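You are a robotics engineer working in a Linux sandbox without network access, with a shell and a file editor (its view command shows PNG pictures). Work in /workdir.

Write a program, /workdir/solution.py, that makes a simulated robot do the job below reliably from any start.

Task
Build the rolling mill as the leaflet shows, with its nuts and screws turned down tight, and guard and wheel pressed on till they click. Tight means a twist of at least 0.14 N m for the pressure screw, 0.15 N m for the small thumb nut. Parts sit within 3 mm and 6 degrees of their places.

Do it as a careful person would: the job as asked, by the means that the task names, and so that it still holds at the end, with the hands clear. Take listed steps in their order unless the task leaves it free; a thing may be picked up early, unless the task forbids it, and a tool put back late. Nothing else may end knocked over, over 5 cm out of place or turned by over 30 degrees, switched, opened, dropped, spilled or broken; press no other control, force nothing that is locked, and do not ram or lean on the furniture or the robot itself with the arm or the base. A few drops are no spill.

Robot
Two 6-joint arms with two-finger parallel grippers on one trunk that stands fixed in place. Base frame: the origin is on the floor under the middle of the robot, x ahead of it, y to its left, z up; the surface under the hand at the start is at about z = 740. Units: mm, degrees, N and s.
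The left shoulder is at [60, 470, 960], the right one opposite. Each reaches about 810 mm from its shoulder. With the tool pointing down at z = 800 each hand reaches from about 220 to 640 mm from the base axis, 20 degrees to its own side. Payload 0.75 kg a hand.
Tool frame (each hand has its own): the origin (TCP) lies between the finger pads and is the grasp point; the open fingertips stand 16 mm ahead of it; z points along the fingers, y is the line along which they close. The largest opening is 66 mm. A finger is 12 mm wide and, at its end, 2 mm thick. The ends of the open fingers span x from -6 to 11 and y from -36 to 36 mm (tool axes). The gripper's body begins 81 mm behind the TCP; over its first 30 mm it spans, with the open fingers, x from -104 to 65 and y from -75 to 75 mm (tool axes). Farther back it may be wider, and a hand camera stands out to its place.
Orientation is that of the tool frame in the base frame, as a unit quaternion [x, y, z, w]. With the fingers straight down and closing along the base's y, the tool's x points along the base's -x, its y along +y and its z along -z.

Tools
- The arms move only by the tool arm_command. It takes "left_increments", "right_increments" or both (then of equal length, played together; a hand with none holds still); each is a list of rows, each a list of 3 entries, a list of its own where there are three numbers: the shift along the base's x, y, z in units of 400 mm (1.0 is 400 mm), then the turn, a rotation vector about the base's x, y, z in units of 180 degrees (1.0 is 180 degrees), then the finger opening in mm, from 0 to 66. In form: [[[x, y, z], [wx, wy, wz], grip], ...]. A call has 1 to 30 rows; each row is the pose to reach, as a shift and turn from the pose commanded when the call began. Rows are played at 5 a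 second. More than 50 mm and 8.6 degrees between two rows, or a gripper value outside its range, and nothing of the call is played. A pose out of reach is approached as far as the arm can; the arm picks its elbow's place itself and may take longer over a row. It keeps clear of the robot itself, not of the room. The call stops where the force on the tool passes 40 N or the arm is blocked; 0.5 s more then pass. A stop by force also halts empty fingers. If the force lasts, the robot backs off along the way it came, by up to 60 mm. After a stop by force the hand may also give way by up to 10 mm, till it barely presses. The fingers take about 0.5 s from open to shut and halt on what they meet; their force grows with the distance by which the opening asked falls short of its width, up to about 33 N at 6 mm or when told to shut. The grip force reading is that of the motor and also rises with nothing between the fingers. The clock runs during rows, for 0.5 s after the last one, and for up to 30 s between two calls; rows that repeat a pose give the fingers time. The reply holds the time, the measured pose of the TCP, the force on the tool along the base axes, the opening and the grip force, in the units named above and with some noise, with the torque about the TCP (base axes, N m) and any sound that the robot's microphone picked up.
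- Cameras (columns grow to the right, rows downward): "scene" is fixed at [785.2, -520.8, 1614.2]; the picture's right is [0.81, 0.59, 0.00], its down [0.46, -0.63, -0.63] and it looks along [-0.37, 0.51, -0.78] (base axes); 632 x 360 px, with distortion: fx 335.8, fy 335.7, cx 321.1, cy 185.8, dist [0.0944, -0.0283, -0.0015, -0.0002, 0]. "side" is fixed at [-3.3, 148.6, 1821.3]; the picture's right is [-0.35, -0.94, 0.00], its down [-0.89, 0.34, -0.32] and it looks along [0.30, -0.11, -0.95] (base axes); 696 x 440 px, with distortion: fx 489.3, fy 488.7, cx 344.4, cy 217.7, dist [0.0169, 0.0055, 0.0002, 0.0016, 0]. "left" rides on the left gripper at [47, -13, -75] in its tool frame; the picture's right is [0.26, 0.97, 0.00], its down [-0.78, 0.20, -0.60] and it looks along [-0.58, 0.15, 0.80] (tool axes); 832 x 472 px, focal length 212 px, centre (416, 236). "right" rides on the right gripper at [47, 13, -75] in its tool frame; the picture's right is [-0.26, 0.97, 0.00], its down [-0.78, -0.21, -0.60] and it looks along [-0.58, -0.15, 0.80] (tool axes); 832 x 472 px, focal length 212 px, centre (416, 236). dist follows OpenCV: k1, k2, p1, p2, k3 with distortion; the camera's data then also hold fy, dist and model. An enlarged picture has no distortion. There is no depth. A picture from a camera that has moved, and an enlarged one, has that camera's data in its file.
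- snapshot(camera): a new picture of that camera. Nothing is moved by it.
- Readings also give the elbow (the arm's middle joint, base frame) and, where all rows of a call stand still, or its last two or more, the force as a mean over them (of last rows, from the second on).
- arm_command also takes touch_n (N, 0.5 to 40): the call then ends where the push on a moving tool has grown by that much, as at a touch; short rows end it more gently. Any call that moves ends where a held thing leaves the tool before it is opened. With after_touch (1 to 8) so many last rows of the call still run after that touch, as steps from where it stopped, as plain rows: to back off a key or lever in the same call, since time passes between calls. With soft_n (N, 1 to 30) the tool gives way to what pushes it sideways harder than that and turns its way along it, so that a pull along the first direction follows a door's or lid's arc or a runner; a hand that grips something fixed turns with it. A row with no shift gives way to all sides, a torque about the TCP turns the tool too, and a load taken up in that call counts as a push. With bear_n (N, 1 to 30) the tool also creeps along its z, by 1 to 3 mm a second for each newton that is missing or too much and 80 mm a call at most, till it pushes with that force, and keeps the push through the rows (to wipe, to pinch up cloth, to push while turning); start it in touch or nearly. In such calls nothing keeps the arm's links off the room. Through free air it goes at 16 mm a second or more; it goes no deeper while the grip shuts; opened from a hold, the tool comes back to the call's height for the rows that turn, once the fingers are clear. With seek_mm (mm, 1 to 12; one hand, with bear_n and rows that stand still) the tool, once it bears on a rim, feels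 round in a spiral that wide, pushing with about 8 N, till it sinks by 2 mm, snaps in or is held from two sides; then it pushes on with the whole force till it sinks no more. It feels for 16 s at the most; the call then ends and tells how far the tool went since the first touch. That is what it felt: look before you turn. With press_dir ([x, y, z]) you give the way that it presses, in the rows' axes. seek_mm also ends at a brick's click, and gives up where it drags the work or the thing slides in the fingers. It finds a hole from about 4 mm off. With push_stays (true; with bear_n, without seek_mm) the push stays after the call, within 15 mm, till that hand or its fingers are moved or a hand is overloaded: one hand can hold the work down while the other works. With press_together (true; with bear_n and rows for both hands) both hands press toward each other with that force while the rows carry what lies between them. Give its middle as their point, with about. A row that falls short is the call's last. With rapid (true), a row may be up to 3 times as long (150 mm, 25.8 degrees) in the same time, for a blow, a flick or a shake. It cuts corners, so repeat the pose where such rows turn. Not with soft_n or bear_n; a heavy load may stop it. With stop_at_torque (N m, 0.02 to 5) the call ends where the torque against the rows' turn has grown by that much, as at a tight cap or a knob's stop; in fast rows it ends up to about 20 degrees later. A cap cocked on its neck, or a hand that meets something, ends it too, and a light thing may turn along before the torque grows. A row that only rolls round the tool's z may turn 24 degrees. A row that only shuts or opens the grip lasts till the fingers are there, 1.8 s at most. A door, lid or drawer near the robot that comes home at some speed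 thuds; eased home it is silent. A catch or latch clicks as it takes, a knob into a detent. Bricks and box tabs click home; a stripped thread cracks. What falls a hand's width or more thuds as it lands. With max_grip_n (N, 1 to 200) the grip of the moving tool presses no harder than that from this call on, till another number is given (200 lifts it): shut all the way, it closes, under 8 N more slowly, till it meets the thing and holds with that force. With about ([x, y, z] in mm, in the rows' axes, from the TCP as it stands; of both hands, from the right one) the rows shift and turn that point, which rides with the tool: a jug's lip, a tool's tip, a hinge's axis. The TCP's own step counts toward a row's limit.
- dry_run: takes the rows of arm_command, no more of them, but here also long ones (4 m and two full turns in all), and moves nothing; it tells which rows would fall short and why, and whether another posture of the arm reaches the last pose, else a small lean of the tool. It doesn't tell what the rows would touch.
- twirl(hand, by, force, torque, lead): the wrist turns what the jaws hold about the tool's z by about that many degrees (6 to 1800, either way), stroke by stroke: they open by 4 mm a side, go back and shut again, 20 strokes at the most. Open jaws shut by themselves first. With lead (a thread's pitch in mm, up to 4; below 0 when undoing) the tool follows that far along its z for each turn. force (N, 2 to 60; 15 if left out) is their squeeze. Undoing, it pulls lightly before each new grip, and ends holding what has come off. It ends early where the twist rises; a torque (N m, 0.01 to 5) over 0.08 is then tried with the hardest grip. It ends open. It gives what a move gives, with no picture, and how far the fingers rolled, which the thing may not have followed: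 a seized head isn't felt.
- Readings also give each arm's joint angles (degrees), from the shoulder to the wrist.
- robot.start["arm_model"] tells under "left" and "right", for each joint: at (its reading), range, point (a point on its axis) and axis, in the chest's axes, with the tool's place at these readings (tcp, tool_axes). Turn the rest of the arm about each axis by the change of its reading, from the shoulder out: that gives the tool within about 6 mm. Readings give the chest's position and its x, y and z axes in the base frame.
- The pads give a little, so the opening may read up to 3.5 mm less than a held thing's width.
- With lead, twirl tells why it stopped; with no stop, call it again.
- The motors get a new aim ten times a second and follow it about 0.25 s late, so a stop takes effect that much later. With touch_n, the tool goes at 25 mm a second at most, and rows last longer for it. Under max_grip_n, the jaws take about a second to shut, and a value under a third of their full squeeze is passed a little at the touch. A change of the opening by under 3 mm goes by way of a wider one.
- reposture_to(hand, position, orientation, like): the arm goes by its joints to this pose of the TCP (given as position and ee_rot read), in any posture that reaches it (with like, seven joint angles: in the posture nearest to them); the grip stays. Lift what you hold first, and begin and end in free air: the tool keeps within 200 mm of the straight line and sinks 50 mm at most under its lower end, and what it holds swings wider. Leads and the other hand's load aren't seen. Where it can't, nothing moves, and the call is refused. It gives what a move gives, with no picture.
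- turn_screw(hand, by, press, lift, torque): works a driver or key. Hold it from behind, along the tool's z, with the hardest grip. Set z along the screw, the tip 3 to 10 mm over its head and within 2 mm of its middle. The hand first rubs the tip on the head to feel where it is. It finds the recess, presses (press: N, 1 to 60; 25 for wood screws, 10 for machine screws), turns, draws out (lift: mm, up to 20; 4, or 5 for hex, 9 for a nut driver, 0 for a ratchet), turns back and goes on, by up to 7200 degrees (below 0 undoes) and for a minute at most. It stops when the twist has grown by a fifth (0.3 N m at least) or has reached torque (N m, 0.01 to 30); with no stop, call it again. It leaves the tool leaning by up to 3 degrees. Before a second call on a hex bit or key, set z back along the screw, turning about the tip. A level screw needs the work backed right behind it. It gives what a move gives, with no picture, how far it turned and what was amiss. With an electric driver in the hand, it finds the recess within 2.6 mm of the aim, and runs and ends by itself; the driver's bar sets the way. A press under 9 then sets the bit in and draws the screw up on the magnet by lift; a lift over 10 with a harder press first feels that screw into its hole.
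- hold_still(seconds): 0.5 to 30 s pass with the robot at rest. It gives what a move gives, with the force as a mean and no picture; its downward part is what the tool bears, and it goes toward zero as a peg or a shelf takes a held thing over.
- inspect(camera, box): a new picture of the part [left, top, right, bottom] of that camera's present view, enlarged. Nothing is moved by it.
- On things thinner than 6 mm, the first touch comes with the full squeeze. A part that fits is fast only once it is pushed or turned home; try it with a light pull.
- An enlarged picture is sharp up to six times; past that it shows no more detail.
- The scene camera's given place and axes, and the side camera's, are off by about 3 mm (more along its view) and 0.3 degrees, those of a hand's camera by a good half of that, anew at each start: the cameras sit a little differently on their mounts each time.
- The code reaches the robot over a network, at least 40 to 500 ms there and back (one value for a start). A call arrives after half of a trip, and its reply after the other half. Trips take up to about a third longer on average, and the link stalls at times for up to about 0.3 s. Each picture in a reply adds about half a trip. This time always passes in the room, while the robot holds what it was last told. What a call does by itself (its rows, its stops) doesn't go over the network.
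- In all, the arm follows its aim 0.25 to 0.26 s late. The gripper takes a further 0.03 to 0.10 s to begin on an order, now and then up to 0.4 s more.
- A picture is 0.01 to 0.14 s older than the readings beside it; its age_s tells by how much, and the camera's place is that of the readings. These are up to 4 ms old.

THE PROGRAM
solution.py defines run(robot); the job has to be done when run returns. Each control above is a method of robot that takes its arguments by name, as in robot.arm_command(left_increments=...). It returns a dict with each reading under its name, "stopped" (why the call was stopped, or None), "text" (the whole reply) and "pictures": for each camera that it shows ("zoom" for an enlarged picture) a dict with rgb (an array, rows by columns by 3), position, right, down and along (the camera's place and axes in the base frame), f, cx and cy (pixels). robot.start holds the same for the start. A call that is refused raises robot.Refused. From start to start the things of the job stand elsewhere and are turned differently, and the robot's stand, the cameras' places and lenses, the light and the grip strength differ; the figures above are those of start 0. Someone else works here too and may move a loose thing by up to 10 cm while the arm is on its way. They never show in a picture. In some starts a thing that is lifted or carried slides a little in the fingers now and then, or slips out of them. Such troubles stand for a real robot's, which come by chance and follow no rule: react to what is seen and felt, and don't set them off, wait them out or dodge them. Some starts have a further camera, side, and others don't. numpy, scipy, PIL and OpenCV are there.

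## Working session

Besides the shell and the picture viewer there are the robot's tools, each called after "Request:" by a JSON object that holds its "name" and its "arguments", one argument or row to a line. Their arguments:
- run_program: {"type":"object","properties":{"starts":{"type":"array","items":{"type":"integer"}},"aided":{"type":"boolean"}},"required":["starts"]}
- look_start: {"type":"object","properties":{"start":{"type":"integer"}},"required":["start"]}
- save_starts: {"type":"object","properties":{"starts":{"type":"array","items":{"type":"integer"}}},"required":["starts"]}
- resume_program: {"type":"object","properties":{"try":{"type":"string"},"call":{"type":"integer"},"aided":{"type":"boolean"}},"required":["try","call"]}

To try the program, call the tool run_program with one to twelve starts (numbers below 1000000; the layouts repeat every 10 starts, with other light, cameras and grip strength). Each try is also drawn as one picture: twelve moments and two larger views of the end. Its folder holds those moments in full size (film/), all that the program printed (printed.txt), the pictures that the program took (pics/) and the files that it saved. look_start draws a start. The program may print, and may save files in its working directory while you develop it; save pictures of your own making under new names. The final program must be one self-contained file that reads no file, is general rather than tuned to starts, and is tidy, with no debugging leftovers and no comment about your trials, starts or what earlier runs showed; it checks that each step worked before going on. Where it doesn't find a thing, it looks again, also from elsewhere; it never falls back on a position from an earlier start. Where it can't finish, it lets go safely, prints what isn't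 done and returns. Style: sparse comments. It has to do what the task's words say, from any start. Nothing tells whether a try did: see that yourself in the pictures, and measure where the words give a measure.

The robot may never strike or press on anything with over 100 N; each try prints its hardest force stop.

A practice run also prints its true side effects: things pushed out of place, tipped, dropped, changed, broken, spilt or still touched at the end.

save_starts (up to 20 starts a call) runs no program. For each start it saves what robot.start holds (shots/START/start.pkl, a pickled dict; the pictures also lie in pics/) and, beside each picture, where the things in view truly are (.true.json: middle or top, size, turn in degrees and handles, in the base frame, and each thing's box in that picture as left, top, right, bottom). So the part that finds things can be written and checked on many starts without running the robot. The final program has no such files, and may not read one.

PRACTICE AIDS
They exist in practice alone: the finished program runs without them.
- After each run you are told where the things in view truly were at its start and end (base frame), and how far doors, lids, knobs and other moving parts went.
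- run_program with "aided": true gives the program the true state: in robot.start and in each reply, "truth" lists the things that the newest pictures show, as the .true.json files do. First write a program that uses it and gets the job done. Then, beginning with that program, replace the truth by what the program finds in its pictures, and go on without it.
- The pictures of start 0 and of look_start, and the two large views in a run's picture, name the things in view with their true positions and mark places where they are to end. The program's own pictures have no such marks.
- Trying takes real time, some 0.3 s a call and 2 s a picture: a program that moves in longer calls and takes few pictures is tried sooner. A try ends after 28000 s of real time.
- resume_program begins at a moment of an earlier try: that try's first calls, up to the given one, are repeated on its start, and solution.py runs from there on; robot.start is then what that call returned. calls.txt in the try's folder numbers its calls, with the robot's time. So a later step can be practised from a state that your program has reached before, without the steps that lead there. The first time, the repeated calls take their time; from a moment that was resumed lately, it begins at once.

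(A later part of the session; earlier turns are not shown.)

```bash
cd /workdir; cat src/00_head.py src/10_shape.py src/12_models.py src/14_kinds.py
```

```text
"""Builds the rolling mill with two arms and their hand cameras (mm, degrees, N)."""
import copy
import functools
import itertools
import re

import cv2
import numpy as np
from scipy.optimize import least_squares
from scipy.spatial import ConvexHull
from scipy.spatial.transform import Rotation

TABLE = 740.0
X, Y, Z = np.eye(3)
SIGNS = (1, -1)
norm = np.linalg.norm


class Trouble(Exception):
    """A step did not work out."""


# ---------------------------------------------------------------- poses

def turn(axis, degrees):
    """Rotation about an axis as a 4x4 pose; a stack of them for an array of angles."""
    angles = np.radians(np.asarray(degrees, float))[..., None, None]
    k = np.zeros((4, 4))
    k[:3, :3] = np.cross(np.eye(3), unit(axis))
    return np.eye(4) + np.sin(angles) * k + (1 - np.cos(angles)) * (k @ k)


def shift(*offset):
    offset = np.asarray(offset[0] if len(offset) == 1 else offset, float)
    T = np.tile(np.eye(4), offset.shape[:-1] + (1, 1))
    T[..., :3, 3] = offset
    return T


def placed(T, position):
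    T = np.array(T)
    T[..., :3, 3] = position
    return T


def inv(T):
    return np.linalg.inv(T)


def unit(v):
    v = np.asarray(v, float)
    return v / (norm(v, axis=-1, keepdims=True) + 1e-12)


def apply(T, points):
    moved = np.asarray(points, float) @ np.swapaxes(T[..., :3, :3], -1, -2)
    return moved + (T[..., None, :3, 3] if np.ndim(points) > 1 else T[..., :3, 3])


def angle(a, b):
    return np.degrees(np.arccos(np.clip((unit(a) * unit(b)).sum(-1), -1, 1)))


def swing(a, b):
    """The shortest rotation that takes direction a to b."""
    axis = np.cross(a, b)
    if norm(axis) < 1e-9:
        axis = np.cross(a, X if abs(unit(a)[0]) < 0.9 else Y)
    return turn(axis, angle(a, b))


def heading(T):
    return np.degrees(np.arctan2(T[1, 0], T[0, 0]))


def nudged(T, step, pivot=(0, 0, 0)):
    """T turned by step[:3] about its own point pivot and shifted by step[3:], in outer axes."""
    centre = apply(T, pivot)
    return shift(centre + step[3:]) @ turn(step[:3], norm(step[:3])) @ shift(-centre) @ T


def step_between(A, B, pivot=(0, 0, 0)):
    rotation = Rotation.from_matrix((B @ inv(A))[..., :3, :3]).as_rotvec(degrees=True)
    return np.concatenate([rotation, apply(B, pivot) - apply(A, pivot)], -1)


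def blend(A, B, count):
    step = step_between(A, B)
    return np.array([nudged(A, step * k / count) for k in range(1, count + 1)])


DOWN = turn(Y, 180)


# ---------------------------------------------------------------- shapes

def span(size):
    return sorted(size) if np.ndim(size) else (-size, size)


def circle(centre, axis, radius, count=24, arc=(0, 360)):
    angles = np.radians(np.linspace(*arc, count + 1))[:, None]
    u = np.roll(axis, 1)
    return np.asarray(centre) + radius * (np.cos(angles) * u + np.sin(angles) * np.cross(axis, u))


class Shape:
    """Convex solids, and the edges of them that a picture can show."""

    def __init__(self):
        self.solids, self.creases, self.lines, self.rods = [], [], [], []

    def block(self, x, y, z, inset=0.0, edges=True):
        (x0, x1), (y0, y1), (z0, z1) = span(x), span(y), span(z)
        low, high = (np.array([(x0 + i, y0 + i, h), (x1 - i, y0 + i, h),
                               (x1 - i, y1 - i, h), (x0 + i, y1 - i, h)])
                     for i, h in ((0, z0), (inset, z1)))
        self.solids.append(np.r_[low, high])
        if edges:
            for k in range(4):
                self.creases += [(low[k - 1], low[k]), (high[k - 1], high[k]), (low[k], high[k])]

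    def line(self, points):
        self.lines += zip(points[:-1], points[1:])

    def ring(self, centre, axis, radius, **options):
        self.line(circle(centre, axis, radius, **options))

    def rod(self, axis, ends, radius, at=(0, 0, 0), rims=(True, True)):
        a, b = (np.asarray(at) + axis * end for end in ends)
        self.solids.append(np.r_[circle(a, axis, radius, 16)[1:], circle(b, axis, radius, 16)[1:]])
        self.rods.append((a, b, radius))
        for centre in itertools.compress((a, b), rims):
            self.ring(centre, axis, radius)

    def finish(self, spacing=1.0):
        self.spacing = spacing
        self.corners = np.concatenate(self.solids)
        self.centre = (self.corners.min(0) + self.corners.max(0)) / 2
        self.radius = norm(self.corners - self.centre, axis=1).max()
        faces = [np.unique(ConvexHull(s).equations.round(5), axis=0) for s in self.solids]
        self.faces = np.concatenate(faces).astype('f4')
        self.starts = np.cumsum([0] + [len(f) for f in faces[:-1]])
        points, along = self.sample(self.creases)
        across = unit(np.cross(along, (0.31, 0.53, 0.79)))
        round_it = np.arange(12)[:, None, None] * np.pi / 6
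        probes = points + 0.2 * (np.cos(round_it) * across + np.sin(round_it) * np.cross(along, across))
        real = (self.distance(probes) < 0).sum(0) % 6 != 0
        more_points, more_along = self.sample(self.lines)
        self.points, self.along = np.r_[points[real], more_points], np.r_[along[real], more_along]
        return self

    def sample(self, segments):
        a, b = np.reshape(segments, (-1, 2, 3)).transpose(1, 0, 2)
        counts = np.maximum(1, np.round(norm(b - a, axis=1) / self.spacing)).astype(int)
        which = np.repeat(np.arange(len(a)), counts)
        share = (np.arange(len(which)) - (np.cumsum(counts) - counts)[which] + 0.5) / counts[which]
        return a[which] + (b - a)[which] * share[:, None], unit(b - a)[which]

    def heights(self, points):
        return np.asarray(points, 'f4') @ self.faces[:, :3].T + self.faces[:, 3]

    def distance(self, points):
        return np.maximum.reduceat(self.heights(points), self.starts, -1).min(-1)

    def hides(self, points, eye):
        start, end = self.heights(eye) + 0.1, self.heights(points) + 0.1
        with np.errstate(all='ignore'):
            cross = start / (start - end)
        enter = np.where(start > 0, np.where(end > 0, 2, cross), 0)
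        leave = np.where((start <= 0) & (end > 0), cross, 1)
        return (np.maximum.reduceat(enter, self.starts, 1)
                < np.minimum.reduceat(leave, self.starts, 1)).any(1)

    def outline(self, eye):
        """The edge points seen from eye, and the directions of their edges."""
        flanks = []
        for a, b, radius in self.rods:
            axis = unit(b - a)
            out = eye - a - axis * ((eye - a) @ axis)
            near = radius / max(norm(out), radius)
            middle = radius * near * unit(out)
            side = radius * np.sqrt(1 - near ** 2) * np.cross(axis, unit(out))
            flanks += [(a + middle + s * side, b + middle + s * side) for s in SIGNS]
        points, along = self.sample(flanks)
        points, along = np.r_[self.points, points], np.r_[self.along, along]
        seen = ~self.hides(points, eye)
        return points[seen], along[seen]


def frame_shape():
    """x runs along the rollers toward the wheel; the origin is on the table between the cheeks."""
    s = Shape()
    s.block((-85.3, 61.3), 73.3, (0, 16), edges=False)
    for side, z in itertools.product(SIGNS, (4.7, 13.3)):
        s.rod(X, (-85.3, 61.3), 2.7, (0, side * 72.8, z), rims=())
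        s.rod(Y, (-73.3, 73.3), 2.7, (side * 72.8 - 12, 0, z), rims=())
    for a in SIGNS:
        cheek = (a * 37.6, a * 53.4)
        s.block(cheek, 16, (16, 44))
        for b in SIGNS:
            s.block(cheek, (b * 16, b * 46), (16, 112.1))
            s.block(cheek, (b * 16, b * 46), (112.1, 114), inset=1.85)
            s.rod(Z, (114, 140), 3, (a * 45.5, b * 34, 0), rims=())
            s.block(13.8, (a * 58 + b * 7.5, a * 58 + b * 13.8), (16, 36))
            s.block((b * 7.5, b * 13.8), (a * 50.5, a * 65.5), (16, 36))
    s.block((-77.4, -63.5), 19.1, (16, 26))
    return s.finish(2.0)


def bearing_shape(height, grooves):
    s = Shape()
    for a in SIGNS:
        s.block(12.5, (a * 7.4, a * 15.5), (0, height))
        s.block(12.5, (a * 5.5, a * 7.4), (2.5 * (0 in grooves), height - 2.5), edges=False)
        for b in SIGNS:
            s.block((b * 8.6, b * 12.5), (a * 15.5, a * 21), (0, height))
        for z in grooves:
            s.ring((a * 12.5, 0, z), X, 7.4, count=10, arc=(180, 360) if z else (0, 180))
        if 0 not in grooves:
            s.line(np.array([(a * 12.5, -7.4, 0), (a * 12.5, 7.4, 0)]))
    s.block(12.5, 7.4, (7.3 * (0 in grooves), height - 7.3), edges=False)
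    return s.finish(0.8)


def roller_shape(end, stub=False):
    s = Shape()
    s.rod(X, (-29.5, 29.5), 16)
    s.rod(X, (-31, 31), 14.5)
    s.rod(X, (-61.3, -31), 7, rims=(False, True))
    s.rod(X, (31, end), 7)
    s.rod(X, (-73.1, -61.3), 17.3)
    if stub:
        s.rod(X, (end, 88), 5)
    return s.finish(1.5)


def feed_shape():
    s = Shape()
    s.block(6.95, 6.95, (0, 55.3))
    s.block(21.9, 40, (55.3, 60))
    for a in SIGNS:
        s.block((a * 19.3, a * 21.9), 40, (60, 65.8))
    return s.finish(1.2)


def guard_shape():
    s = Shape()
    s.block((-10.2, -7.2), 21.6, (0, 98))
    s.block(10.2, 24.5, (98, 101))
    for a in SIGNS:
        s.block(10.2, (a * 21.6, a * 24.5), (0, 98))
    return s.finish(1.5)


def yoke_shape():
    s = Shape()
    s.block(10, 46, (0, 14))
    s.rod(Z, (14, 17.5), 9)
    s.ring((0, 0, 17.5), Z, 5.2)
    for y, z in itertools.product((-34, 34), (0, 14)):
        s.ring((0, y, z), Z, 3.6, count=16)
    s.ring((0, 0, 0), Z, 4.3, count=16)
    return s.finish(1.0)


def nut_shape():
    s = Shape()
    s.rod(Z, (5, 15), 10.9)
    s.rod(Z, (0, 5), 7)
    for z in (0, 15):
        s.ring((0, 0, z), Z, 3.4, count=16)
    return s.finish(0.6)


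def screw_shape():
    s = Shape()
    s.rod(Z, (46.6, 60.6), 14.7)
    s.rod(Z, (0, 46.6), 3.75)
    s.ring((0, 0, 60.6), Z, 5.65)
    return s.finish(0.8)


def wheel_shape():
    s = Shape()
    s.rod(X, (-4, 4), 48)
    s.rod(X, (-10, 7.5), 12.1)
    for a in range(0, 360, 30):
        s.solids.append(np.concatenate([circle((x, 0, 0), X, radius, 2, (a, a + 30))
                                        for x in (-6, 6) for radius in (40, 46)]))
    for x, radius in ((-6.1, 46), (6.1, 46), (-6.1, 39), (6.1, 39), (-10, 6.85), (7.5, 6.85)):
        s.ring((x, 0, 0), X, radius, count=48 if radius > 10 else 24)
    return s.finish(1.5)


def roller_board_shape():
    s = Shape()
    s.block(135, 111, (0, 8.6))
    for x, y in itertools.product((35, 97.6), (58, -34)):
        s.block((x - 14, x + 14), (y - 4.5, y + 4.5), (8.6, 35), edges=False)
    return s.finish(4)


def wheel_board_shape():
    s = Shape()
    s.block(144, 124.4, (0, 8.6))
    boxes = [(-29.6, y, 13.8, 13.8, 26.5) for y in (92.2, 14.1)] + [(90, -25.7, 20.7, 7.9, 16.5)]
    boxes += [(90.4, y, 40, 4, 29.5) for y in (-81.6, -101.7)]
    boxes += [(x, y, 3.8, 11.6, 16.3) for x in (-52.7, -16.8) for y in (-51.8, -103.7)]
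    for x, y, dx, dy, top in boxes:
        s.block((x - dx, x + dx), (y - dy, y + dy), (8.6, top))
    for y in (100.2, 38.2):
        s.rod(Z, (8.6, 38), 10.9, (90.2, y, 0))
    for k in range(4):
        s.rod(Z, (8.6, 15), 2.6, (-119.7, 90.3 - 58 * k, 0))
    return s.finish(4)


# Sections through the +y finger of shut jaws: z, from x, to x, from y, to y.
FINGER = ((16, -6, 10, 0, 2.5), (0, -7, 12, 0, 8), (-40, -23, 21, 2, 27),
          (-55, -29, 28, 4, 29), (-78, -21, 21, 4, 29))
KNUCKLE = ((-45, -26, 25, 3, 28), (-50, -29, 28, 4, 29), (-58, -29, 28, 4, 29), (-63, -21, 22, 4, 29))


@functools.lru_cache
def finger_shape(gap):
    s = Shape()
    for side, sections in itertools.product(SIGNS, (FINGER[:3] + ((-78, -21, 21, 4, 29),), KNUCKLE)):
        s.solids.append(np.array([(x, side * (gap / 2 + y), z) for z, x0, x1, y0, y1 in sections
                                  for x in (x0 - 1, x1 + 1) for y in (y0 - 1, y1 + 1)]))
    return s.finish()


def grid(x, y, z, spacing):
    sides = [np.linspace(*span(s), int(np.ceil(np.ptp(span(s)) / spacing)) + 1) for s in (x, y, z)]
    return np.stack(np.meshgrid(*sides), -1).reshape(-1, 3)


def finger_points():
    """Points on the skin of the +y finger when the jaws are shut."""
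    points = []
    for z in (15.5, 12, 8, 4, 0, -5, -10, -16, -22, -30, -38, -46, -55, -65):
        x0, x1, y0, y1 = (np.interp(-z, [-row[0] for row in FINGER], [row[k] for row in FINGER])
                          for k in range(1, 5))
        slab = grid((x0, x1), (y0, y1), (z, z), 4.5 if z > -12 else 7)
        points.append(slab[np.isin(slab[:, 0], (x0, x1)) | np.isin(slab[:, 1], (y0, y1))])
    return np.concatenate(points)


FINGER_POINTS = finger_points()
BODY_POINTS = np.concatenate([
    grid(22, 77, (-72, -72), 11), grid((-104, -30), 25, (-81, -81), 11), grid((30, 62), 25, (-68, -68), 11),
    grid((-104, 65), 25, (-111, -111), 25), grid(35, 77, (-111, -111), 25), grid(45, 45, (-240, -150), 45)])


def finger_skin(gap):
    finger = FINGER_POINTS + (0, gap / 2, 0)
    return np.r_[finger, finger * (1, -1, 1)]


def hand_points(gap):
    return np.r_[finger_skin(gap), BODY_POINTS]


FRAME = frame_shape()
BOARDS = roller_board_shape(), wheel_board_shape()


# ---------------------------------------------------------------- kinds of parts

class Kind:
    """rests: (attitude, the yaw within which it looks different); twins: turns that change nothing."""

    def __init__(self, name, count, shape, colour, rests, twins, pinches, balance=None, steady=4):
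        self.name, self.count, self.shape, self.colour = name, count, shape, colour
        self.rests, self.steady, self.twins, self.pinches = rests, steady, np.array(twins), pinches
        self.balance = shape.centre if balance is None else np.array(balance)

    def attitudes(self, leaning=False):
        if leaning:
            leans = [turn(axis, 24) for axis in (X, Y, -X, -Y)]
            return np.concatenate([turn(Z, np.arange(0, 360, 15)) @ lean @ rest
                                   for rest, yaw in self.rests for lean in leans[:max(yaw // 90, 1)]])
        return np.concatenate([turn(Z, np.arange(0, yaw, 12)) @ rest for rest, yaw in self.rests])

    def grasps(self):
        """Tool poses in the part's axes, their widths, and how poor a hold each gives."""
        pad, found = grid(5.5, (0, 0), (-9, 15.5), 1.8), []
        for axis, width, centres in self.pinches:
            across = np.roll(axis, 1)
            start = np.eye(4)
            start[:3, :3] = np.c_[np.cross(axis, across), axis, across]
            skin = [pad + (0, side * (width / 2 - 0.7), 0) for side in SIGNS]
            for centre, slant in itertools.product(centres, range(0, 360, 10)):
                G = shift(centre) @ turn(axis, slant) @ start
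                poses = G @ shift(np.outer(np.arange(-62, 4, 2.0), Z))
                touch = np.logical_and(*(self.shape.distance(apply(poses, side)) < 0 for side in skin))
                entry = touch.any(1).argmax()
                for k in entry + np.array([2, 3, 4, 6, 9]):
                    if k >= len(poses) or touch[k].sum() < 10:
                        continue
                    fingers = apply(poses[k], hand_points(width + 3))
                    if self.shape.distance(fingers).min() > 0.3:
                        lever = norm(np.cross(apply(poses[k], pad[touch[k]].mean(0)) - self.balance, axis))
                        cost = 30 / touch[k].sum() + lever * self.shape.radius / 1200
                        found += [(poses[k] @ turn(Z, spin), width, cost) for spin in (0, 180)]
        return [np.array(column) for column in zip(*found)]


def about(point, T):
    return shift(point) @ T @ shift(-np.array(point))


UPRIGHT, UPENDED, ON_SIDE, ON_END = np.eye(4), turn(X, 180), turn(Y, 90), turn(X, 90)
HALF_TURNS = turn(Z, [0, 180])
SPINS = np.arange(0, 360, 15)

HALF = Kind('half bearing', 4, bearing_shape(16, [16]), 'copper',
            [(UPRIGHT, 180), (UPENDED, 180), (ON_SIDE, 360), (ON_END, 360)], HALF_TURNS,
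            [(X, 25, [(0, 0, 4.5), (0, 13, 8)]), (Y, 42, [(0, 0, 8)]), (Z, 16, [(0, 13, 8)])])
DOUBLE = Kind('double bearing', 2, bearing_shape(33.2, [0, 33.2]), 'brass',
              [(UPRIGHT, 180), (ON_SIDE, 180), (ON_END, 180)],
              [*HALF_TURNS, *about((0, 0, 16.6), UPENDED @ HALF_TURNS)],
              [(X, 25, [(0, 0, 16.6), (0, 13, 24), (0, -13, 24)]), (Y, 42, [(0, 0, 16.6)]),
               (Z, 33.2, [(0, 13, 16.6)])])
LONG, SHORT = (Kind(name + ' roller', 1, shape, 'grey', [(UPRIGHT, 360)], turn(X, SPINS),
                    [(Y, 32, [(-7, 0, 0)])], (-7, 0, 0))
               for name, shape in (('long', roller_shape(73, stub=True)), ('short', roller_shape(60))))
FEED = Kind('feed table', 2, feed_shape(), 'grey',
            [(UPRIGHT, 180), (UPENDED, 180), (turn(Y, 74.9), 360), (turn(X, 59.1), 360)], HALF_TURNS,
            [(X, 43.8, [(0, y, 60.5) for y in (0, 14, 26)]), (X, 13.9, [(0, 0, 35)]), (Y, 13.9, [(0, 0, 35)])],
            (0, 0, 50), steady=2)
GUARD = Kind('guard', 1, guard_shape(), 'brass',
             [(UPRIGHT, 360), (ON_SIDE, 360), (turn(Y, -90), 360), (ON_END, 360), (turn(X, -90), 360)], [UPRIGHT],
             [(Y, 49, [(0, 0, z) for z in (90, 75, 50)])])
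YOKE = Kind('yoke', 2, yoke_shape(), 'grey', [(UPRIGHT, 180), (turn(X, 175), 180), (ON_SIDE, 360)], HALF_TURNS,
            [(X, 20, [(0, y, 7) for y in (0, 18)]), (Z, 14, [(0, 22, 7)])])
NUT = Kind('nut', 4, nut_shape(), 'brass', [(UPRIGHT, 1), (UPENDED, 1), (ON_END, 360), (turn(X, 52), 360)],
           turn(Z, SPINS), [(Y, 21.8, [(0, 0, 10)])], (0, 0, 9), steady=3)
SCREW = Kind('pressure screw', 2, screw_shape(), 'grey', [(UPRIGHT, 1), (UPENDED, 1), (turn(X, 76.8), 360)],
             turn(Z, SPINS), [(Y, 29.4, [(0, 0, 53.6)])], (0, 0, 45), steady=2)
WHEEL = Kind('wheel', 1, wheel_shape(), 'red', [(UPRIGHT, 360), (ON_SIDE, 1), (turn(Y, -90), 1)],
             turn(X, SPINS), [(X, 12.2, [(0, 0, 30)])], (0, 0, 0), steady=0)
KINDS = LONG, SHORT, FEED, GUARD, WHEEL, YOKE, SCREW, DOUBLE, HALF, NUT
```

```bash
cd /workdir; cat src/30_arm.py src/35_terrain.py
```

```text
# ---------------------------------------------------------------- arms

UPPER, FORE, HAND = np.hypot(60, 300), 300.0, 200.0
CRANK = np.degrees(np.arctan2(60, 300))
LOWEST = np.array([-100, -60, 22, -150, 14, -168])
HIGHEST = np.array([110, 66, 150, 150, 120, 168])
OPEN = 66


def stiction(q):
    """How far a soft joint's command must lie ahead of it before it moves."""
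    return np.array([0.13, 0.85 + 0.47 * np.sin(np.radians(q[1] + CRANK)), 0.44, 0.12, 0.23, 0.17])


def sag(q):
    return np.array([0, 0.9 + 0.9 * np.sin(np.radians(q[1] + CRANK)), 0.35, 0, 0, 0])


def lead(q, slack):
    return slack * stiction(q) - sag(q)


class Arm:
    """Joint vectors are as read; poses are true ones, with the joints' offsets taken in."""

    def __init__(self, robot, name):
        self.robot, self.name = robot, name
        self.sign = 1 if name == 'right' else -1
        self.shoulder = np.array([60, -470 * self.sign, 960.0])
        self.errors = np.zeros(12)
        self.read(robot.start)
        self.given_mount = inv(self.fk(self.q)) @ camera_pose(robot.start['pictures'][name])
        self.grip, self.table_hue = OPEN, None
        self.slack, self.trim = np.zeros(6), np.zeros(6)
        self.want, self.aim = self.q, self.q - (0, 0.45, 0.18, 0, 0.07, 0)

    def fk(self, q):
        q = np.moveaxis(np.asarray(q), -1, 0)
        s = self.sign
        return (shift(self.shoulder) @ turn(Z, s * q[0]) @ turn(Y, q[1]) @ shift(60, 0, 300)
                @ turn(Y, q[2]) @ shift(0, 0, FORE) @ turn(Z, s * q[3]) @ turn(Y, q[4])
                @ turn(Z, s * q[5]) @ shift(0, 0, HAND))

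    def wrist(self, T):
        return T[..., :3, 3] - HAND * T[..., :3, 2] - self.shoulder

    def ik(self, T):
        x, y, z = np.moveaxis(self.wrist(T), -1, 0)
        d = np.sqrt(x * x + y * y + z * z)
        bearing, lean = np.degrees([np.arctan2(y, x), np.arctan2(np.hypot(x, y), z)])
        upper, fore = (lean + s * np.degrees(np.arccos(np.clip((a * a + d * d - b * b) / (2 * a * d), -1, 1)))
                       for s, a, b in ((-1, UPPER, FORE), (1, FORE, UPPER)))
        M = turn(Y, -fore) @ turn(Z, -bearing) @ T
        roll, bend, spin = np.degrees([np.arctan2(M[..., 1, 2], M[..., 0, 2]),
                                       np.arccos(np.clip(M[..., 2, 2], -1, 1)),
                                       np.arctan2(M[..., 2, 1], -M[..., 2, 0])])
        s = self.sign
        return np.stack([s * bearing, upper - CRANK, fore - upper + CRANK, s * roll, bend, s * spin], -1)

    def joints(self, T):
        return self.ik(T) - self.errors[:6]

    def strain(self, T):
        """What a pose costs: infinite out of reach, rising toward a stretched arm."""
        stretch = np.maximum(norm(self.wrist(T), axis=-1) - 555, 0)
        near = stretch < 38
        q, cost = self.joints(T[near]), np.full(near.shape, np.inf)
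        bent = (np.maximum(35 - q[:, 4], 0) / 15) ** 2 + (q[:, 3] / 90) ** 2 + (q[:, 5] / 150) ** 4
        cost[near] = np.where(((q > LOWEST) & (q < HIGHEST)).all(1), (stretch[near] / 22) ** 2 + bent, np.inf)
        return cost

    def true_poses(self, q, errors=None):
        """The tool's pose and the camera's."""
        errors = self.errors if errors is None else errors
        tool = self.fk(q + errors[:6])
        return tool, tool @ nudged(self.given_mount, errors[6:])

    @property
    def pose(self):
        return self.fk(self.q + self.errors[:6])

    @property
    def goal(self):
        return self.fk(self.want + self.errors[:6])

    def read(self, reply):
        T = shift(reply[self.name + '_position'])
        T[:3, :3] = Rotation.from_quat(reply[self.name + '_ee_rot']).as_matrix()
        self.q, self.gap = self.ik(T), reply[self.name + '_finger_gap']
        self.force, self.reply = np.array(reply[self.name + '_ft_force']), reply

    def send(self, aims, **options):
        for chunk in np.array_split(aims, -(-len(aims) // 21)):
            steps = step_between(self.fk(self.aim), self.fk(chunk))
            rows = [[(s[3:] / 400).tolist(), (s[:3] / 180).tolist(), float(self.grip)] for s in steps]
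            self.read(self.robot.arm_command(**{self.name + '_increments': rows}, **options))
            self.aim = chunk[-1]
            trace(self, 'play', len(chunk))  # DEV
            if self.reply['stopped']:
                self.aim, self.trim = self.q, np.zeros(6)
                self.want = self.q - lead(self.q, self.slack)
                return False
        return True

    def play(self, path, rest=0, **options):
        """Follows joint vectors, leading each joint by its stiction the way that it moves."""
        aims = [self.aim]
        for q in path:
            self.slack = np.clip(self.slack + (q - self.want) / 0.12, -1, 1)
            self.want = np.array(q)
            aim = self.want + self.trim + lead(q, self.slack)
            step = step_between(self.fk(aims[-1]), self.fk(aim))
            count = int(max(norm(step[:3]) / 8.2, norm(step[3:]) / 47)) + 1
            aims += list(np.linspace(aims[-1], aim, count + 1)[1:])
        return self.send(aims[1:] + aims[-1:] * rest, **options)

    def slopes(self, pivot):
        """How the pose, about a point of the tool, changes with each joint."""
        return step_between(self.pose, self.fk(self.q + self.errors[:6] + np.eye(6) * 0.1), pivot).T * 10

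    def straight(self, A, B, pace=20.0):
        step = step_between(A, B)
        return self.joints(blend(A, B, int(max(norm(step[:3]) / 6, norm(step[3:]) / pace)) + 1))

    def line(self, T, pace=20.0, rest=0, **options):
        return self.play(self.straight(self.goal, T, pace), rest, **options)

    def sweep(self, A, B):
        """Joint vectors from A to B, with a soft start and end."""
        path = np.linspace(self.joints(A), self.joints(B), 41)
        steps = step_between(self.fk(path[:-1]), self.fk(path[1:]))
        rows = np.maximum(norm(steps[:, :3], axis=1) / 7.2, norm(steps[:, 3:], axis=1) / 38)
        rows = np.r_[0, np.cumsum(rows)]
        speeds = np.minimum(0.35 + 0.35 * np.arange(int(rows[-1]) + 3), 1)
        at = np.cumsum(np.minimum(speeds, speeds[::-1]))
        return np.transpose([np.interp(at / at[-1] * rows[-1], rows, q) for q in path.T])

    def raised(self, T, z):
        """T lifted to z, and drawn toward the shoulder as far as the reach demands."""
        T = shift(0, 0, max(z - T[2, 3], 0)) @ T
        wrist = self.wrist(T)
        room = np.sqrt(max(max(585, min(norm(wrist), 590)) ** 2 - wrist[2] ** 2, 0))
        return shift(*unit(wrist[:2]) * min(room - norm(wrist[:2]), 0), 0) @ T

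    def steer(self, way, pivot):
        """Trims, in free air, for what the soft joints fall short by; sideways with the light wrist."""
        slopes, across = self.slopes(pivot)[3:], np.eye(3) - np.outer(way, way)
        short = self.want - self.q
        change = short * (0.35, 0.35, 0.35, 0, 0, 0.7)
        sideways = across @ slopes[:, 3:5]
        change[3:5] = 0.7 * np.linalg.solve(sideways.T @ sideways + np.eye(2), sideways.T @ slopes @ (short - change))
        self.trim = self.trim + change

    def creep(self, T, way, pivot=(0, 0, 0), stride=5.0):
        """Goes to T in short strides, steering before each."""
        for pose in blend(self.goal, T, int(norm(step_between(self.goal, T)[3:]) / stride) + 1):
            self.steer(way, pivot)
            if not self.play([self.joints(pose)], rest=1):
                return False
            log('    creep', step_between(self.goal, self.pose, pivot), self.force)  # DEV
        return True

    def jaws(self, opening):
        self.grip = float(np.clip(opening, 0, OPEN))
        self.send([self.aim])

    def snapshot(self):
        return View(self.robot.snapshot(camera=self.name)['pictures'][self.name], self)

    def zoom(self, pixels):
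        """An enlarged picture of what the given pixels of the whole view span."""
        low, high = np.clip(pixels.min(0), 0, (832, 472)), np.clip(pixels.max(0), 0, (832, 472))
        size = np.array([832, 472]) * np.clip(((high - low) / (832, 472)).max(), 1 / 6, 0.9)
        corner = np.clip((low + high - size) / 2, 0, (832, 472) - size)
        box = [int(v) for v in (*corner, *(corner + size))]
        return View(self.robot.inspect(camera=self.name, box=box)['pictures']['zoom'], self)

    def pixels(self, points):
        local = apply(inv(self.true_poses(self.q)[1]), points)
        return np.array([416, 236]) + 212 * local[:, :2] / np.maximum(local[:, 2:], 5)

    def sees(self, points):
        tool, camera = self.true_poses(self.q)
        hidden = finger_shape(round(self.gap)).hides(apply(inv(tool), points), apply(inv(tool), camera[:3, 3]))
        return ~hidden & (abs(self.pixels(points) - (416, 236)) < (410, 230)).all(1)

    def close_up(self, shape, T, margin=4.0):
        corners = apply(T, shape.corners)
        pixels = self.pixels(corners)
        slack = margin * 212 / norm(corners.mean(0) - self.true_poses(self.q)[1][:3, 3]) + 2
        return self.zoom(np.r_[pixels - slack, pixels + slack])

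    def viewpoints(self, point, distance):
        """Tool poses that have the point in the open part of the camera's view."""
        attitudes = (turn(Z, np.arange(0, 360, 20))[:, None, None] @ turn(Y, [1, 12, 24, 36, 48])[:, None]
                     @ DOWN @ turn(Z, np.arange(0, 360, 30))).reshape(-1, 4, 4)
        return shift(point) @ attitudes @ shift(-self.given_mount[:3, 3] - distance * unit((-0.08, 0, 1)))



# ---------------------------------------------------------------- room to move

CORNER, EXTENT = np.array([100, -800]), np.array([852, 1600])
CELL = 4
CELLS = np.dstack(np.mgrid[:EXTENT[0]:CELL, :EXTENT[1]:CELL]) + CORNER + CELL / 2


def footprint(canvas, points, value, cell=1):
    cells = np.round(((points[:, :2] - CORNER) / cell)[:, ::-1] * 8).astype('i4')
    cv2.fillConvexPoly(canvas, cv2.convexHull(cells), float(value), shift=3)


def sample(chart, points):
    """What a chart of the table, of any fineness, holds under the points."""
    cells = (points[..., :2] - CORNER + 0.5) * (len(chart) / EXTENT[0])
    cells = np.clip(cells, 0, np.array(chart.shape) - 1).astype('i4')
    return chart[cells[..., 0], cells[..., 1]]


class Terrain:
    """The height of whatever stands on the table, a cell to the mm."""

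    def __init__(self, backdrop, things):
        heights = np.full(EXTENT, TABLE, 'f4')
        solids = [apply(T, solid) for shape, T in things for solid in shape.solids]
        for solid in sorted(solids, key=lambda s: s[:, 2].max()):
            footprint(heights, solid, solid[:, 2].max())
        self.maps = {0: np.maximum(heights, backdrop.repeat(CELL, 0).repeat(CELL, 1))}

    def height(self, points, margin):
        if margin not in self.maps:
            disc = cv2.getStructuringElement(cv2.MORPH_ELLIPSE if margin < 8 else cv2.MORPH_RECT,
                                             (2 * margin + 1,) * 2)
            self.maps[margin] = cv2.dilate(self.maps[0], disc)
        return sample(self.maps[margin], points)

    def room(self, poses, points, margin):
        """How far the points, carried by each pose, stay above all that is within margin of them."""
        points = apply(poses.astype('f4'), points.astype('f4'))
        return (points[..., 2] - self.height(points, margin)).min(-1)


def charted(views, masks, z):
    """For each cell of the table, the share of the views of it in which it lies in the mask."""
    points = np.dstack([CELLS, np.full(CELLS.shape[:2], z)])
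    votes, weights = np.zeros((2, *CELLS.shape[:2]))
    for view, mask in zip(views, masks):
        pixels = view.project(points).astype('f4')
        mask, seen = (cv2.remap(m.astype('u1'), pixels, None, cv2.INTER_NEAREST)
                      for m in (mask, view.uncovered(margin=4)))
        weight = seen * (300 / norm(points - view.pose[:3, 3], axis=2)) ** 4
        votes, weights = votes + weight * mask, weights + weight
    return votes / (weights + 0.01)
```

```bash
cd /workdir; cat src/20_vision.py src/25_finding.py src/40_scene.py
```

```text
# ---------------------------------------------------------------- pictures

class View:
    """One picture of a hand camera, or a scaled part of it."""

    def __init__(self, picture, arm):
        self.rgb, self.f = picture['rgb'], picture['f']
        self.centre = np.array([picture['cx'], picture['cy']]) - 0.5
        self.arm, self.fingers = arm, finger_shape(round(arm.gap))
        self.joints = arm.ik(camera_pose(picture) @ inv(arm.given_mount))
        self.tool, self.pose = arm.true_poses(self.joints)
        self.levels = {}

    def local(self, points):
        return (points - self.pose[:3, 3]) @ self.pose[:3, :3]

    def project(self, points):
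        local = self.local(points)
        return self.centre + self.f * local[..., :2] / np.maximum(local[..., 2:], 5)

    def scale(self, point):
        """Pixels per mm at that point."""
        return self.f / max(self.local(point)[2], 5)

    def ground(self, pixels, z):
        flat = (np.asarray(pixels, float) - self.centre) / self.f
        rays = flat @ self.pose[:3, :2].T + self.pose[:3, 2]
        return self.pose[:3, 3] + rays * (z - self.pose[2, 3]) / np.minimum(rays[..., 2:], -1e-3)

    def within(self, pixels, border=3):
        return ((pixels > border) & (pixels < np.array(self.rgb.shape[1::-1]) - border - 1)).all(-1)

    def sees(self, points, others=()):
        seen = self.within(self.project(points)) & (self.local(points)[:, 2] > 25)
        eye = self.pose[:3, 3]
        rays = unit(points - eye)
        for shape, T in [(self.fingers, self.tool), *others]:
            middle = apply(T, shape.centre) - eye
            near = seen & (norm(np.cross(rays, middle), axis=-1) < shape.radius)
            if near.any():
                seen[near] = ~shape.hides(apply(inv(T), points[near]), apply(inv(T), eye))
        return seen

    def edges(self, shape, T, others=()):
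        """Visible edge points, their pixels and normals, and the share of edges not hidden."""
        points, along = shape.outline(apply(inv(T), self.pose[:3, 3]))
        points, along = apply(T, points), along @ T[:3, :3].T
        seen = self.sees(points, others)
        points, along = points[seen], along[seen]
        pixels = self.project(points)
        normals = unit(self.project(points + 0.1 * along) - pixels)[:, ::-1] * (1, -1)
        return points, pixels, normals, seen.mean() if len(seen) else 0.0

    def silhouette(self, *things):
        canvas = np.zeros(self.rgb.shape[:2], 'u1')
        for shape, T in things:
            pixels = np.round(np.clip(self.project(apply(T, shape.corners)), -1e4, 1e4) * 8).astype('i4')
            for solid in np.split(pixels, np.cumsum([len(s) for s in shape.solids[:-1]])):
                cv2.fillConvexPoly(canvas, cv2.convexHull(solid), 1, shift=3)
        return canvas

    def uncovered(self, things=(), margin=0):
        """Where neither the fingers nor those things are in the picture."""
        return grown(self.silhouette((self.fingers, self.tool), *things), margin) == 0

    def aimed(self, point, scale, size):
        """A small view from the same place straight at the point, and a warp of pictures into it."""
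        view = copy.copy(self)
        local = self.local(point)
        view.pose, view.f = self.pose @ swing(Z, local), scale * norm(local)
        view.centre, view.rgb = np.full(2, size // 2), np.zeros((size, size, 3), 'u1')
        rays = np.dstack([*(np.mgrid[:size, :size][::-1] - size // 2), np.full((size, size), view.f)])
        source = self.project(apply(view.pose, rays)).astype('f4')
        blur = 0.3 + 0.4 * self.scale(point) / scale
        return view, lambda image: cv2.remap(cv2.GaussianBlur(image.astype('f4'), (0, 0), blur),
                                             source, None, cv2.INTER_LINEAR)

    def level(self, k):
        """The picture halved k times, and the contrast that its grain alone gives."""
        if k not in self.levels:
            if k:
                image = cv2.pyrDown(self.level(k - 1)[0])
            else:
                image = cv2.GaussianBlur(16 * np.sqrt(self.rgb.astype('f4') + 5), (0, 0), 0.8)
            grain = np.median(norm(image[::3, 2::3] - image[::3, :-2:3], axis=2))
            self.levels[k] = image, 1.5 * grain + 3
        return self.levels[k]

    def steps(self, pixels, normals, reach):
        """Offsets and weights of the strongest contrasts within reach along each normal."""
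        k = int(np.clip(np.ceil(np.log2(reach / 10)), 0, 4))
        image, grain = self.level(k)
        count = max(3, int(np.ceil(reach / 2 ** k)))
        line = pixels[:, None] / 2 ** k + np.arange(-count - 2, count + 3)[:, None] * normals[:, None]
        profile = 0
        for aside in (-1.5, 0, 1.5):
            grid = (line + aside * (normals[:, None, ::-1] * (1, -1))).astype('f4')
            profile = profile + cv2.remap(image, grid, None, cv2.INTER_LINEAR,
                                          borderMode=cv2.BORDER_REPLICATE) / 3
        contrast = norm(profile[:, 2:] - profile[:, :-2], axis=2)
        a, b, c = contrast[:, :-2], contrast[:, 1:-1], contrast[:, 2:]
        peaks = np.where((b > a) & (b >= c), b, 0)
        best = np.argsort(-peaks, 1)[:, :3]
        a, b, c, peaks = (np.take_along_axis(v, best, 1) for v in (a, b, c, peaks))
        offsets = best - count + np.clip(0.5 * (a - c) / (a - 2 * b + c - 1e-6), -0.5, 0.5)
        return offsets * 2 ** k, peaks ** 2 / (peaks ** 2 + grain ** 2)


def camera_pose(picture):
    T = shift(picture['position'])
    axes = np.transpose([picture['right'], picture['down'], picture['along']])
    T[:3, :3] = Rotation.from_matrix(axes).as_matrix()
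    return T


ON_TABLE = np.diag([4, 4, 0, 0, 0, 0.1])


class Fit:
    """A pose drawn to the edges in some views; the prior is a weight matrix on the step from it."""

    def __init__(self, shape, start, views, reach=3.0, others=(), prior=None):
        self.pose, self.score, self.seen = start, 0.0, 0.0
        self.weight = np.zeros((6, 6))
        prior = np.zeros((6, 6)) if prior is None else prior
        damping = np.diag([(shape.radius / 57) ** 2] * 3 + [1] * 3) * 0.02
        for reach in [*np.geomspace(max(reach, 1.0), 1.0, 2 + int(np.log2(max(reach, 1)))), 0.8]:
            rows = [self.measure(shape, view, reach, others) for view in views]
            rows = [row for row in rows if row]
            if not rows:
                self.score = 0.0
                return
            slopes, offsets, strength, finest, seen = (np.concatenate(v) for v in zip(*rows))
            step, home = np.zeros(6), step_between(self.pose, start, shape.centre)
            for width in np.geomspace(reach / 2, reach / 5, 6):
                width = np.maximum(width, finest)[:, None]
                errors = (offsets - (slopes @ step)[:, None]) / width
                weights = strength * np.exp(-errors ** 2 / 2)
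                weights /= (weights.sum(1, keepdims=True) + 0.2) * 12 * width ** 2
                self.weight = slopes.T @ (slopes * weights.sum(1, keepdims=True))
                step = np.linalg.solve(self.weight + prior + damping,
                                       slopes.T @ (weights * offsets).sum(1) + prior @ home)
            self.pose = nudged(self.pose, step, shape.centre)
        self.score = (strength * np.exp(-errors ** 2 / 6)).max(1).mean()
        self.seen = seen.mean()

    def measure(self, shape, view, reach, others):
        points, pixels, normals, seen = view.edges(shape, self.pose, others)
        if len(points) < 15:
            return None
        middle = apply(self.pose, shape.centre)
        scale, local = view.scale(middle), view.local(points)
        offsets, strength = view.steps(pixels, normals, reach * scale)
        depth = local[:, 2:]
        push = np.c_[normals, -(normals * local[:, :2] / depth).sum(1)] @ view.pose[:3, :3].T
        slopes = np.c_[np.radians(np.cross(points - middle, push)), push]
        return slopes, offsets * depth / view.f, strength, np.full(len(points), 0.7 / scale), [seen]


def search(shape, view, mask, blob, attitudes, others=(), keep=3, floor=TABLE):
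    """Fits of a shape to a blob of a mask, from those attitudes that cover and match it best."""
    seed = view.ground(np.argwhere(blob).mean(0)[::-1], floor + shape.centre[2])
    small, warp = view.aimed(seed, 28 / shape.radius, 130)
    votes = warp(view.uncovered(others) * (2.0 * mask - 1))
    slants, nudges = slant_maps(warp(view.level(0)[0])), np.mgrid[-3:4, -3:4].reshape(2, -1).T

    def slid(T, pixels):
        middle = apply(T, shape.centre)
        return shift(small.ground(small.project(middle) + pixels, middle[2]) - middle) @ T

    def cover(T):
        stamp = small.silhouette((shape, T))
        x, y, w, h = cv2.boundingRect(stamp)
        if not w * h:
            return 0.0, T
        covers = cv2.matchTemplate(votes, stamp[y:y + h, x:x + w].astype('f4'), cv2.TM_CCORR)
        _, best, _, at = cv2.minMaxLoc(covers)
        return best, slid(T, np.subtract(at, (x, y)))

    def match(covered, T):
        _, pixels, normals, _ = small.edges(shape, T, others)
        if len(pixels) < 15:
            return 0.0, T
        at = np.clip(np.round(pixels).astype(int) + nudges[:, None], 0, 129)
        slant = np.round(np.arctan2(normals[:, 1], normals[:, 0]) * 8 / np.pi).astype(int) % 8
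        matches = slants[slant, at[..., 1], at[..., 0]].mean(1)
        return matches.max() * covered, slid(T, nudges[matches.argmax()])

    def ranked(entries):
        return [T for _, T in sorted(entries, key=lambda entry: -entry[0])]

    poses = [resting(shape, attitude, seed, floor) for attitude in attitudes]
    poses = ranked(cover(slid(T, small.centre - small.project(apply(T, shape.centre)))) for T in poses)
    poses = ranked(match(*cover(T)) for T in poses[:14 * keep])
    return [Fit(shape, T, [view], shape.radius / 9, others) for T in poses[:keep]]


def resting(shape, attitude, spot, floor=TABLE):
    about = attitude @ shift(-shape.centre)
    return shift(spot[0], spot[1], floor - apply(about, shape.corners)[:, 2].min()) @ about


def slant_maps(image):
    """For eight edge slants, how much each pixel lies on such an edge."""
    gx, gy = cv2.Sobel(image, -1, 1, 0) / 4, cv2.Sobel(image, -1, 0, 1) / 4
    maps = []
    for a in np.arange(8) * np.pi / 8:
        across = norm(gx * np.cos(a) + gy * np.sin(a), axis=2)
        contrast = np.maximum(across - norm(gy * np.cos(a) - gx * np.sin(a), axis=2), 0)
        maps.append(cv2.GaussianBlur((contrast / (contrast + 12)).astype('f4'), (0, 0), 0.7))
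    return np.array(maps)


def blobs(mask, least):
    count, labels, stats, _ = cv2.connectedComponentsWithStats(mask.astype('u1'))
    order = sorted(range(1, count), key=lambda k: -stats[k, cv2.CC_STAT_AREA])
    return [labels == k for k in order if stats[k, cv2.CC_STAT_AREA] >= least]



# Log red over green and log green over blue, taken from the table's.
HUES = {'table': [(0, 0), (-0.03, 0.02)],
        'wood': [(0.3, 0.18), (0.34, 0.26), (0.39, 0.38), (0.45, 0.5), (0.2, 0.12), (0.22, 0.04)],
        'copper': [(0.47, 0.32), (0.56, 0.38), (0.66, 0.5), (0.8, 0.72)],
        'brass': [(0.11, 0.3), (0.22, 0.45), (0.33, 0.62), (0.45, 0.85), (0.4, 1.3)],
        'red': [(0.6, 0.08), (0.8, 0.15), (1.2, 0.3)],
        'grey': [(0.08, -0.15), (0.12, -0.09)],
        'blue': [(-0.08, -0.3), (-0.25, -0.6)]}


def hue_table():
    cells = np.dstack(np.mgrid[-128:128, -128:128]) / 80
    return np.argmin([norm(cells[:, :, None] - hues, axis=3).min(2) for hues in HUES.values()], 0)


HUE_TABLE = hue_table()


def hues(view, blur):
    red, green, blue = np.moveaxis(np.log(cv2.GaussianBlur(view.rgb.astype('f4'), (0, 0), blur) + 6), -1, 0)
    return np.dstack([red - green, green - blue])


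def colours(view):
    """A mask for each of the colours of HUES."""
    cells = (hues(view, 0.7 + view.f / 1500) - view.arm.table_hue) * 80 + 128.5
    labels = HUE_TABLE[tuple(np.moveaxis(np.clip(cells, 0, 255).astype(int), -1, 0))]
    masks = {name: (labels == k).astype('u1') for k, name in enumerate(HUES)}
    light = cv2.GaussianBlur(view.rgb[..., 1], (0, 0), 1)
    usual = np.median(np.append(light[labels < 2], 100))
    masks['dark'] = masks['grey'] & (light < 0.85 * usual)
    return masks


def grown(mask, pixels):
    """Dilated by so many pixels, or eroded for a number below 0."""
    disc = cv2.getStructuringElement(cv2.MORPH_ELLIPSE, (2 * int(abs(pixels) + 0.5) + 1,) * 2)
    return (cv2.dilate if pixels > 0 else cv2.erode)(mask.astype('u1'), disc)


# ---------------------------------------------------------------- telling parts apart

class Part:
    """pose is in the base frame while the part lies loose; seat, on the frame, once it is fitted."""

    def __init__(self, kind, pose, quality, view):
        self.kind, self.pose, self.quality, self.seat = kind, pose, quality, None
        ray = self.middle - view.pose[:3, 3]
        self.spread = (0.014 * norm(ray)) ** 2 * np.eye(3) + 0.04 ** 2 * np.outer(ray, ray)
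        self.view = view  # DEV

    @property
    def thing(self):
        return self.kind.shape, self.pose

    @property
    def middle(self):
        return apply(self.pose, self.kind.shape.centre)

    def correct(self, offset, spread):
        gain = self.spread @ np.linalg.inv(self.spread + spread)
        self.pose, self.spread = shift(gain @ offset) @ self.pose, self.spread - gain @ self.spread

    def ground(self):
        """Draws the estimate along its line of sight to about the table's height."""
        lowest = apply(self.pose, self.kind.shape.corners)[:, 2].min()
        self.correct(Z * (TABLE + 6 - lowest), np.diag([1e6, 1e6, 36]))

    def same_as(self, other):
        gap = other.middle - self.middle
        spread = self.spread + other.spread + (self.kind.shape.radius / 8) ** 2 * np.eye(3)
        return self.kind.colour == other.kind.colour and gap @ np.linalg.solve(spread, gap) < 11


def likeness(kind, fit, view, mask, others):
    """0 to 1: the edges match, the colour fills the outline, and it stops there."""
    if not fit.score or apply(fit.pose, kind.shape.corners)[:, 2].min() < TABLE - 14:
        return 0.0
    scale = view.scale(apply(fit.pose, kind.shape.centre))
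    body = view.silhouette((kind.shape, fit.pose))
    free = view.uncovered(others)
    inside = (body > 0) & free
    around = (grown(body, 3.5 * scale) > grown(body, scale)) & free
    if not inside.any() or not around.any():
        return 0.0
    fit.info = (fit.score, mask[inside].mean(), mask[around].mean(), fit.seen)  # DEV
    return fit.score * np.sqrt(mask[inside].mean()) * (1 - mask[around].mean()) * min(fit.seen / 0.85, 1)


def blob_area(view, blob):
    return blob.sum() / view.scale(view.ground(np.argwhere(blob).mean(0)[::-1], TABLE + 15)) ** 2


def part_sized(view, blob, masks):
    if not 90 < blob_area(view, blob) < 14000 or not grown(blob, -1).any():
        return False
    return (masks['table'] | masks['wood'])[grown(blob, 4) > grown(blob, 1)].mean() > 0.25


def recognise(view, mask, blob, kinds, others):
    """The part that accounts best for a blob: lying flat or, failing that, leaning on something."""
    kinds = [kind for kind in kinds if blob_area(view, blob) > 0.25 * kind.shape.radius ** 2]
    found = []
    for leaning in (False, True):
        for kind in kinds:
            for fit in search(kind.shape, view, mask, blob, kind.attitudes(leaning), others, 3, TABLE + 5):
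                share = view.silhouette((kind.shape, fit.pose))[blob].mean()
                found.append((likeness(kind, fit, view, mask, others), share ** 0.3, kind, fit))
        quality, _, kind, fit = max(found, key=lambda f: f[0] * f[1], default=(0, 0, None, None))
        if not 0.25 < quality < 0.58:
            break
    log('  rec', leaning, [(f[2].name[:6], round(float(f[0]), 2)) for f in sorted(found, key=lambda f: -f[0] * f[1])[:5]], np.array(getattr(fit, 'info', 0)))  # DEV
    return Part(kind, fit.pose, quality, view) if quality > 0.4 else None


def roller_kind(view, pose):
    """The two rollers differ only by the long one's end; None where that is out of sight."""
    points = apply(pose, grid((66, 84), 1, 1, 2))
    if view.sees(points).mean() < 0.6:
        return None
    columns, rows = np.round(view.project(points[view.sees(points)])).astype(int).T
    return LONG if colours(view)['grey'][rows, columns].mean() > 0.5 else SHORT


def carried_over(mask, view, zoom):
    """A mask of a whole view, as it lies in an enlarged part of it."""
    factor = zoom.f / view.f
    warp = np.c_[factor * np.eye(2), zoom.centre - factor * view.centre]
    return cv2.warpAffine(mask.astype('u1'), warp, zoom.rgb.shape[1::-1]) > 0

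# ---------------------------------------------------------------- the scene

class Scene:
    """Where things are, and how the arms truly stand."""

    def __init__(self, robot):
        self.robot = robot
        self.arms = [Arm(robot, 'left'), Arm(robot, 'right')]
        self.frames, self.sightings = [], []
        self.parts, self.boards, self.overviews = [], [], []
        far = (CELLS[..., 0] > 660) & (abs(CELLS[..., 1] - 75) < 325)
        self.backdrop = (TABLE + np.where(far, 260, 145 * (CELLS[..., 0] > 200))).astype('f4')
        self.inland = None
        self.busy = None

    @property
    def frame(self):
        return self.frames[-1]

    def things(self, but=(), boards=True):
        things = [(FRAME, self.frame)] if self.frames and FRAME not in but else []
        return things + self.boards * boards + [
            (part.kind.shape, part.pose if part.seat is None else self.frame @ part.seat)
            for part in self.parts if part not in but]

    def terrain(self, but=()):
        return Terrain(self.backdrop, self.things(but))

    def travel(self, arm, T, load=(), terrain=None, opening=None, rest=1):
        """Rises, crosses at the lowest height that is clear, and comes down to T."""
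        terrain = terrain or self.terrain()
        if self.busy is not arm:
            self.park(self.busy)
            self.busy = arm
        points = np.r_[hand_points(max(arm.gap, opening or 0)), np.reshape(load, (-1, 3))]
        for z in np.arange(min(arm.goal[2, 3], T[2, 3]), TABLE + 360, 12):
            A, B = arm.raised(arm.goal, z), arm.raised(T, z)
            across = np.linspace(arm.joints(A), arm.joints(B), 30) + arm.errors[:6]
            if terrain.room(arm.fk(across), points, 14).min() > 16:
                break
        path = [arm.straight(arm.goal, A, 25), arm.sweep(A, B), arm.straight(B, T, 25)]
        arm.grip, arm.trim = arm.grip if opening is None else opening, np.zeros(6)
        if not arm.play(np.concatenate(path), rest):
            raise Trouble(f'the {arm.name} arm met something on its way')

    def park(self, arm):
        if arm:
            self.busy = arm
            self.travel(arm, shift(250, -500 * arm.sign, TABLE + 250) @ DOWN, rest=0)
            self.busy = None

    def look(self, arm, point, distance, wrist=None, unlike=None):
        """Brings the point into view, with the least motion or with the wrist's joints as given."""
        terrain, poses = self.terrain(), arm.viewpoints(point, distance)
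        joints = arm.joints(poses)
        cost = arm.strain(poses) + norm(joints - arm.want, axis=1) / 30
        if wrist is not None:
            cost += norm(joints[:, (3, 5)] - wrist, axis=1) / 8
        if unlike is not None:
            cost += np.maximum(35 - angle(poses[:, :3, 2], unlike), 0) / 3
        for k in np.argsort(cost)[:300]:
            if cost[k] < np.inf and terrain.room(poses[k], hand_points(OPEN), 14) > 20:
                self.travel(arm, poses[k], terrain=terrain, opening=OPEN, rest=3)
                return True
        return False

    def note(self, view, fit):
        """Adds a sighting of the frame and fits the arms' errors and the frame's place to all."""
        to_camera = np.kron(np.eye(2), view.pose[:3, :3].T)
        spread = np.linalg.inv(to_camera @ fit.weight @ to_camera.T + 1e-4 * np.eye(6))
        weight = np.linalg.cholesky(np.linalg.inv(spread + np.diag([0.05] * 3 + [0.2] * 3) ** 2)).T
        self.sightings.append((self.arms.index(view.arm), len(self.frames) - 1, view.joints,
                               inv(view.pose) @ fit.pose, weight))
        self.adjust()
        log('note', view.arm.name, fit.score, fit.seen, 'miss', self.miss, 'err', view.arm.errors, 'frame', self.frame[:2, 3], heading(self.frame))  # DEV

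    def adjust(self):
        which, stand, joints, seen, weights = map(np.array, zip(*self.sightings))
        likely = np.tile([1.5, 0.4, 0.6, 3, 1.5, 2.5] + [0.2] * 3 + [1.5] * 3, 2)

        def frames(x):
            return shift(np.c_[x[24::3], x[25::3], np.full(len(self.frames), TABLE)]) @ turn(Z, x[26::3])

        def misses(x):
            cameras = np.zeros((len(which), 4, 4))
            for k, arm in enumerate(self.arms):
                cameras[which == k] = arm.true_poses(joints[which == k], x[12 * k:12 * k + 12])[1]
            steps = step_between(inv(cameras) @ frames(x)[stand], seen, FRAME.centre)
            weighed = (weights @ steps[..., None])[..., 0]
            weighed /= np.sqrt(1 + (weighed ** 2).mean(1, keepdims=True) / 4) ** 0.75
            return np.r_[weighed.ravel(), x[:24] / likely, (x - start)[24:] / 1000]

        start = np.concatenate([arm.errors for arm in self.arms]
                               + [(T[0, 3], T[1, 3], heading(T)) for T in self.frames])
        x = least_squares(misses, start, max_nfev=12).x
        self.arms[0].errors, self.arms[1].errors, self.frames = x[:12], x[12:24], list(frames(x))
        self.miss = misses(x)[:6 * len(which)].reshape(-1, 6).std(1).round(1)[-12:]  # DEV

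    def find_frame(self, arm, spots, moved=True):
        """Looks for the frame round each spot in turn, knowing nothing of how it stands."""
        for spot in spots:
            if not self.look(arm, np.r_[spot, TABLE + 50], 380):
                continue
            view = arm.snapshot()
            for blob in blobs(blue(view), 900)[:2]:
                middle = view.ground(np.argwhere(blob).mean(0)[::-1], TABLE + 35)
                if not 250 < middle[0] < 750 or abs(middle[1]) > 350 or not self.look(arm, middle, 370):
                    continue
                view = arm.zoom(arm.pixels(middle + grid(100, 100, (-35, 100), 300)))
                mask = blue(view)
                fits = [fit for blob in blobs(mask, 3000)[:1] for fit in
                        search(FRAME, view, mask, blob, turn(Z, np.arange(0, 360, 5)), keep=3)]
                fits += [Fit(FRAME, fit.pose @ turn(Z, 180), [view], 8) for fit in fits]
                log('find', [round(float(f.score), 2) for f in fits])  # DEV
                best = max(fits, key=lambda fit: fit.score, default=None)
                if best and best.score > 0.4:
                    if moved:
                        self.frames.append(best.pose)
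                    self.note(view, best)
                    return
                break
        raise Trouble('the frame was not found')

    def calibrate(self, arm):
        for distance, wrist in ((300, (-40, 80)), (220, (35, 130)), (280, (40, -20)),
                                (200, (-30, -90)), (330, (0, -130))):
            if self.look(arm, apply(self.frame, (0, 0, 55)), distance, wrist):
                view = arm.close_up(FRAME, self.frame, 10)
                fit = Fit(FRAME, self.frame, [view], 8)
                if fit.score > 0.35:
                    self.note(view, fit)
```

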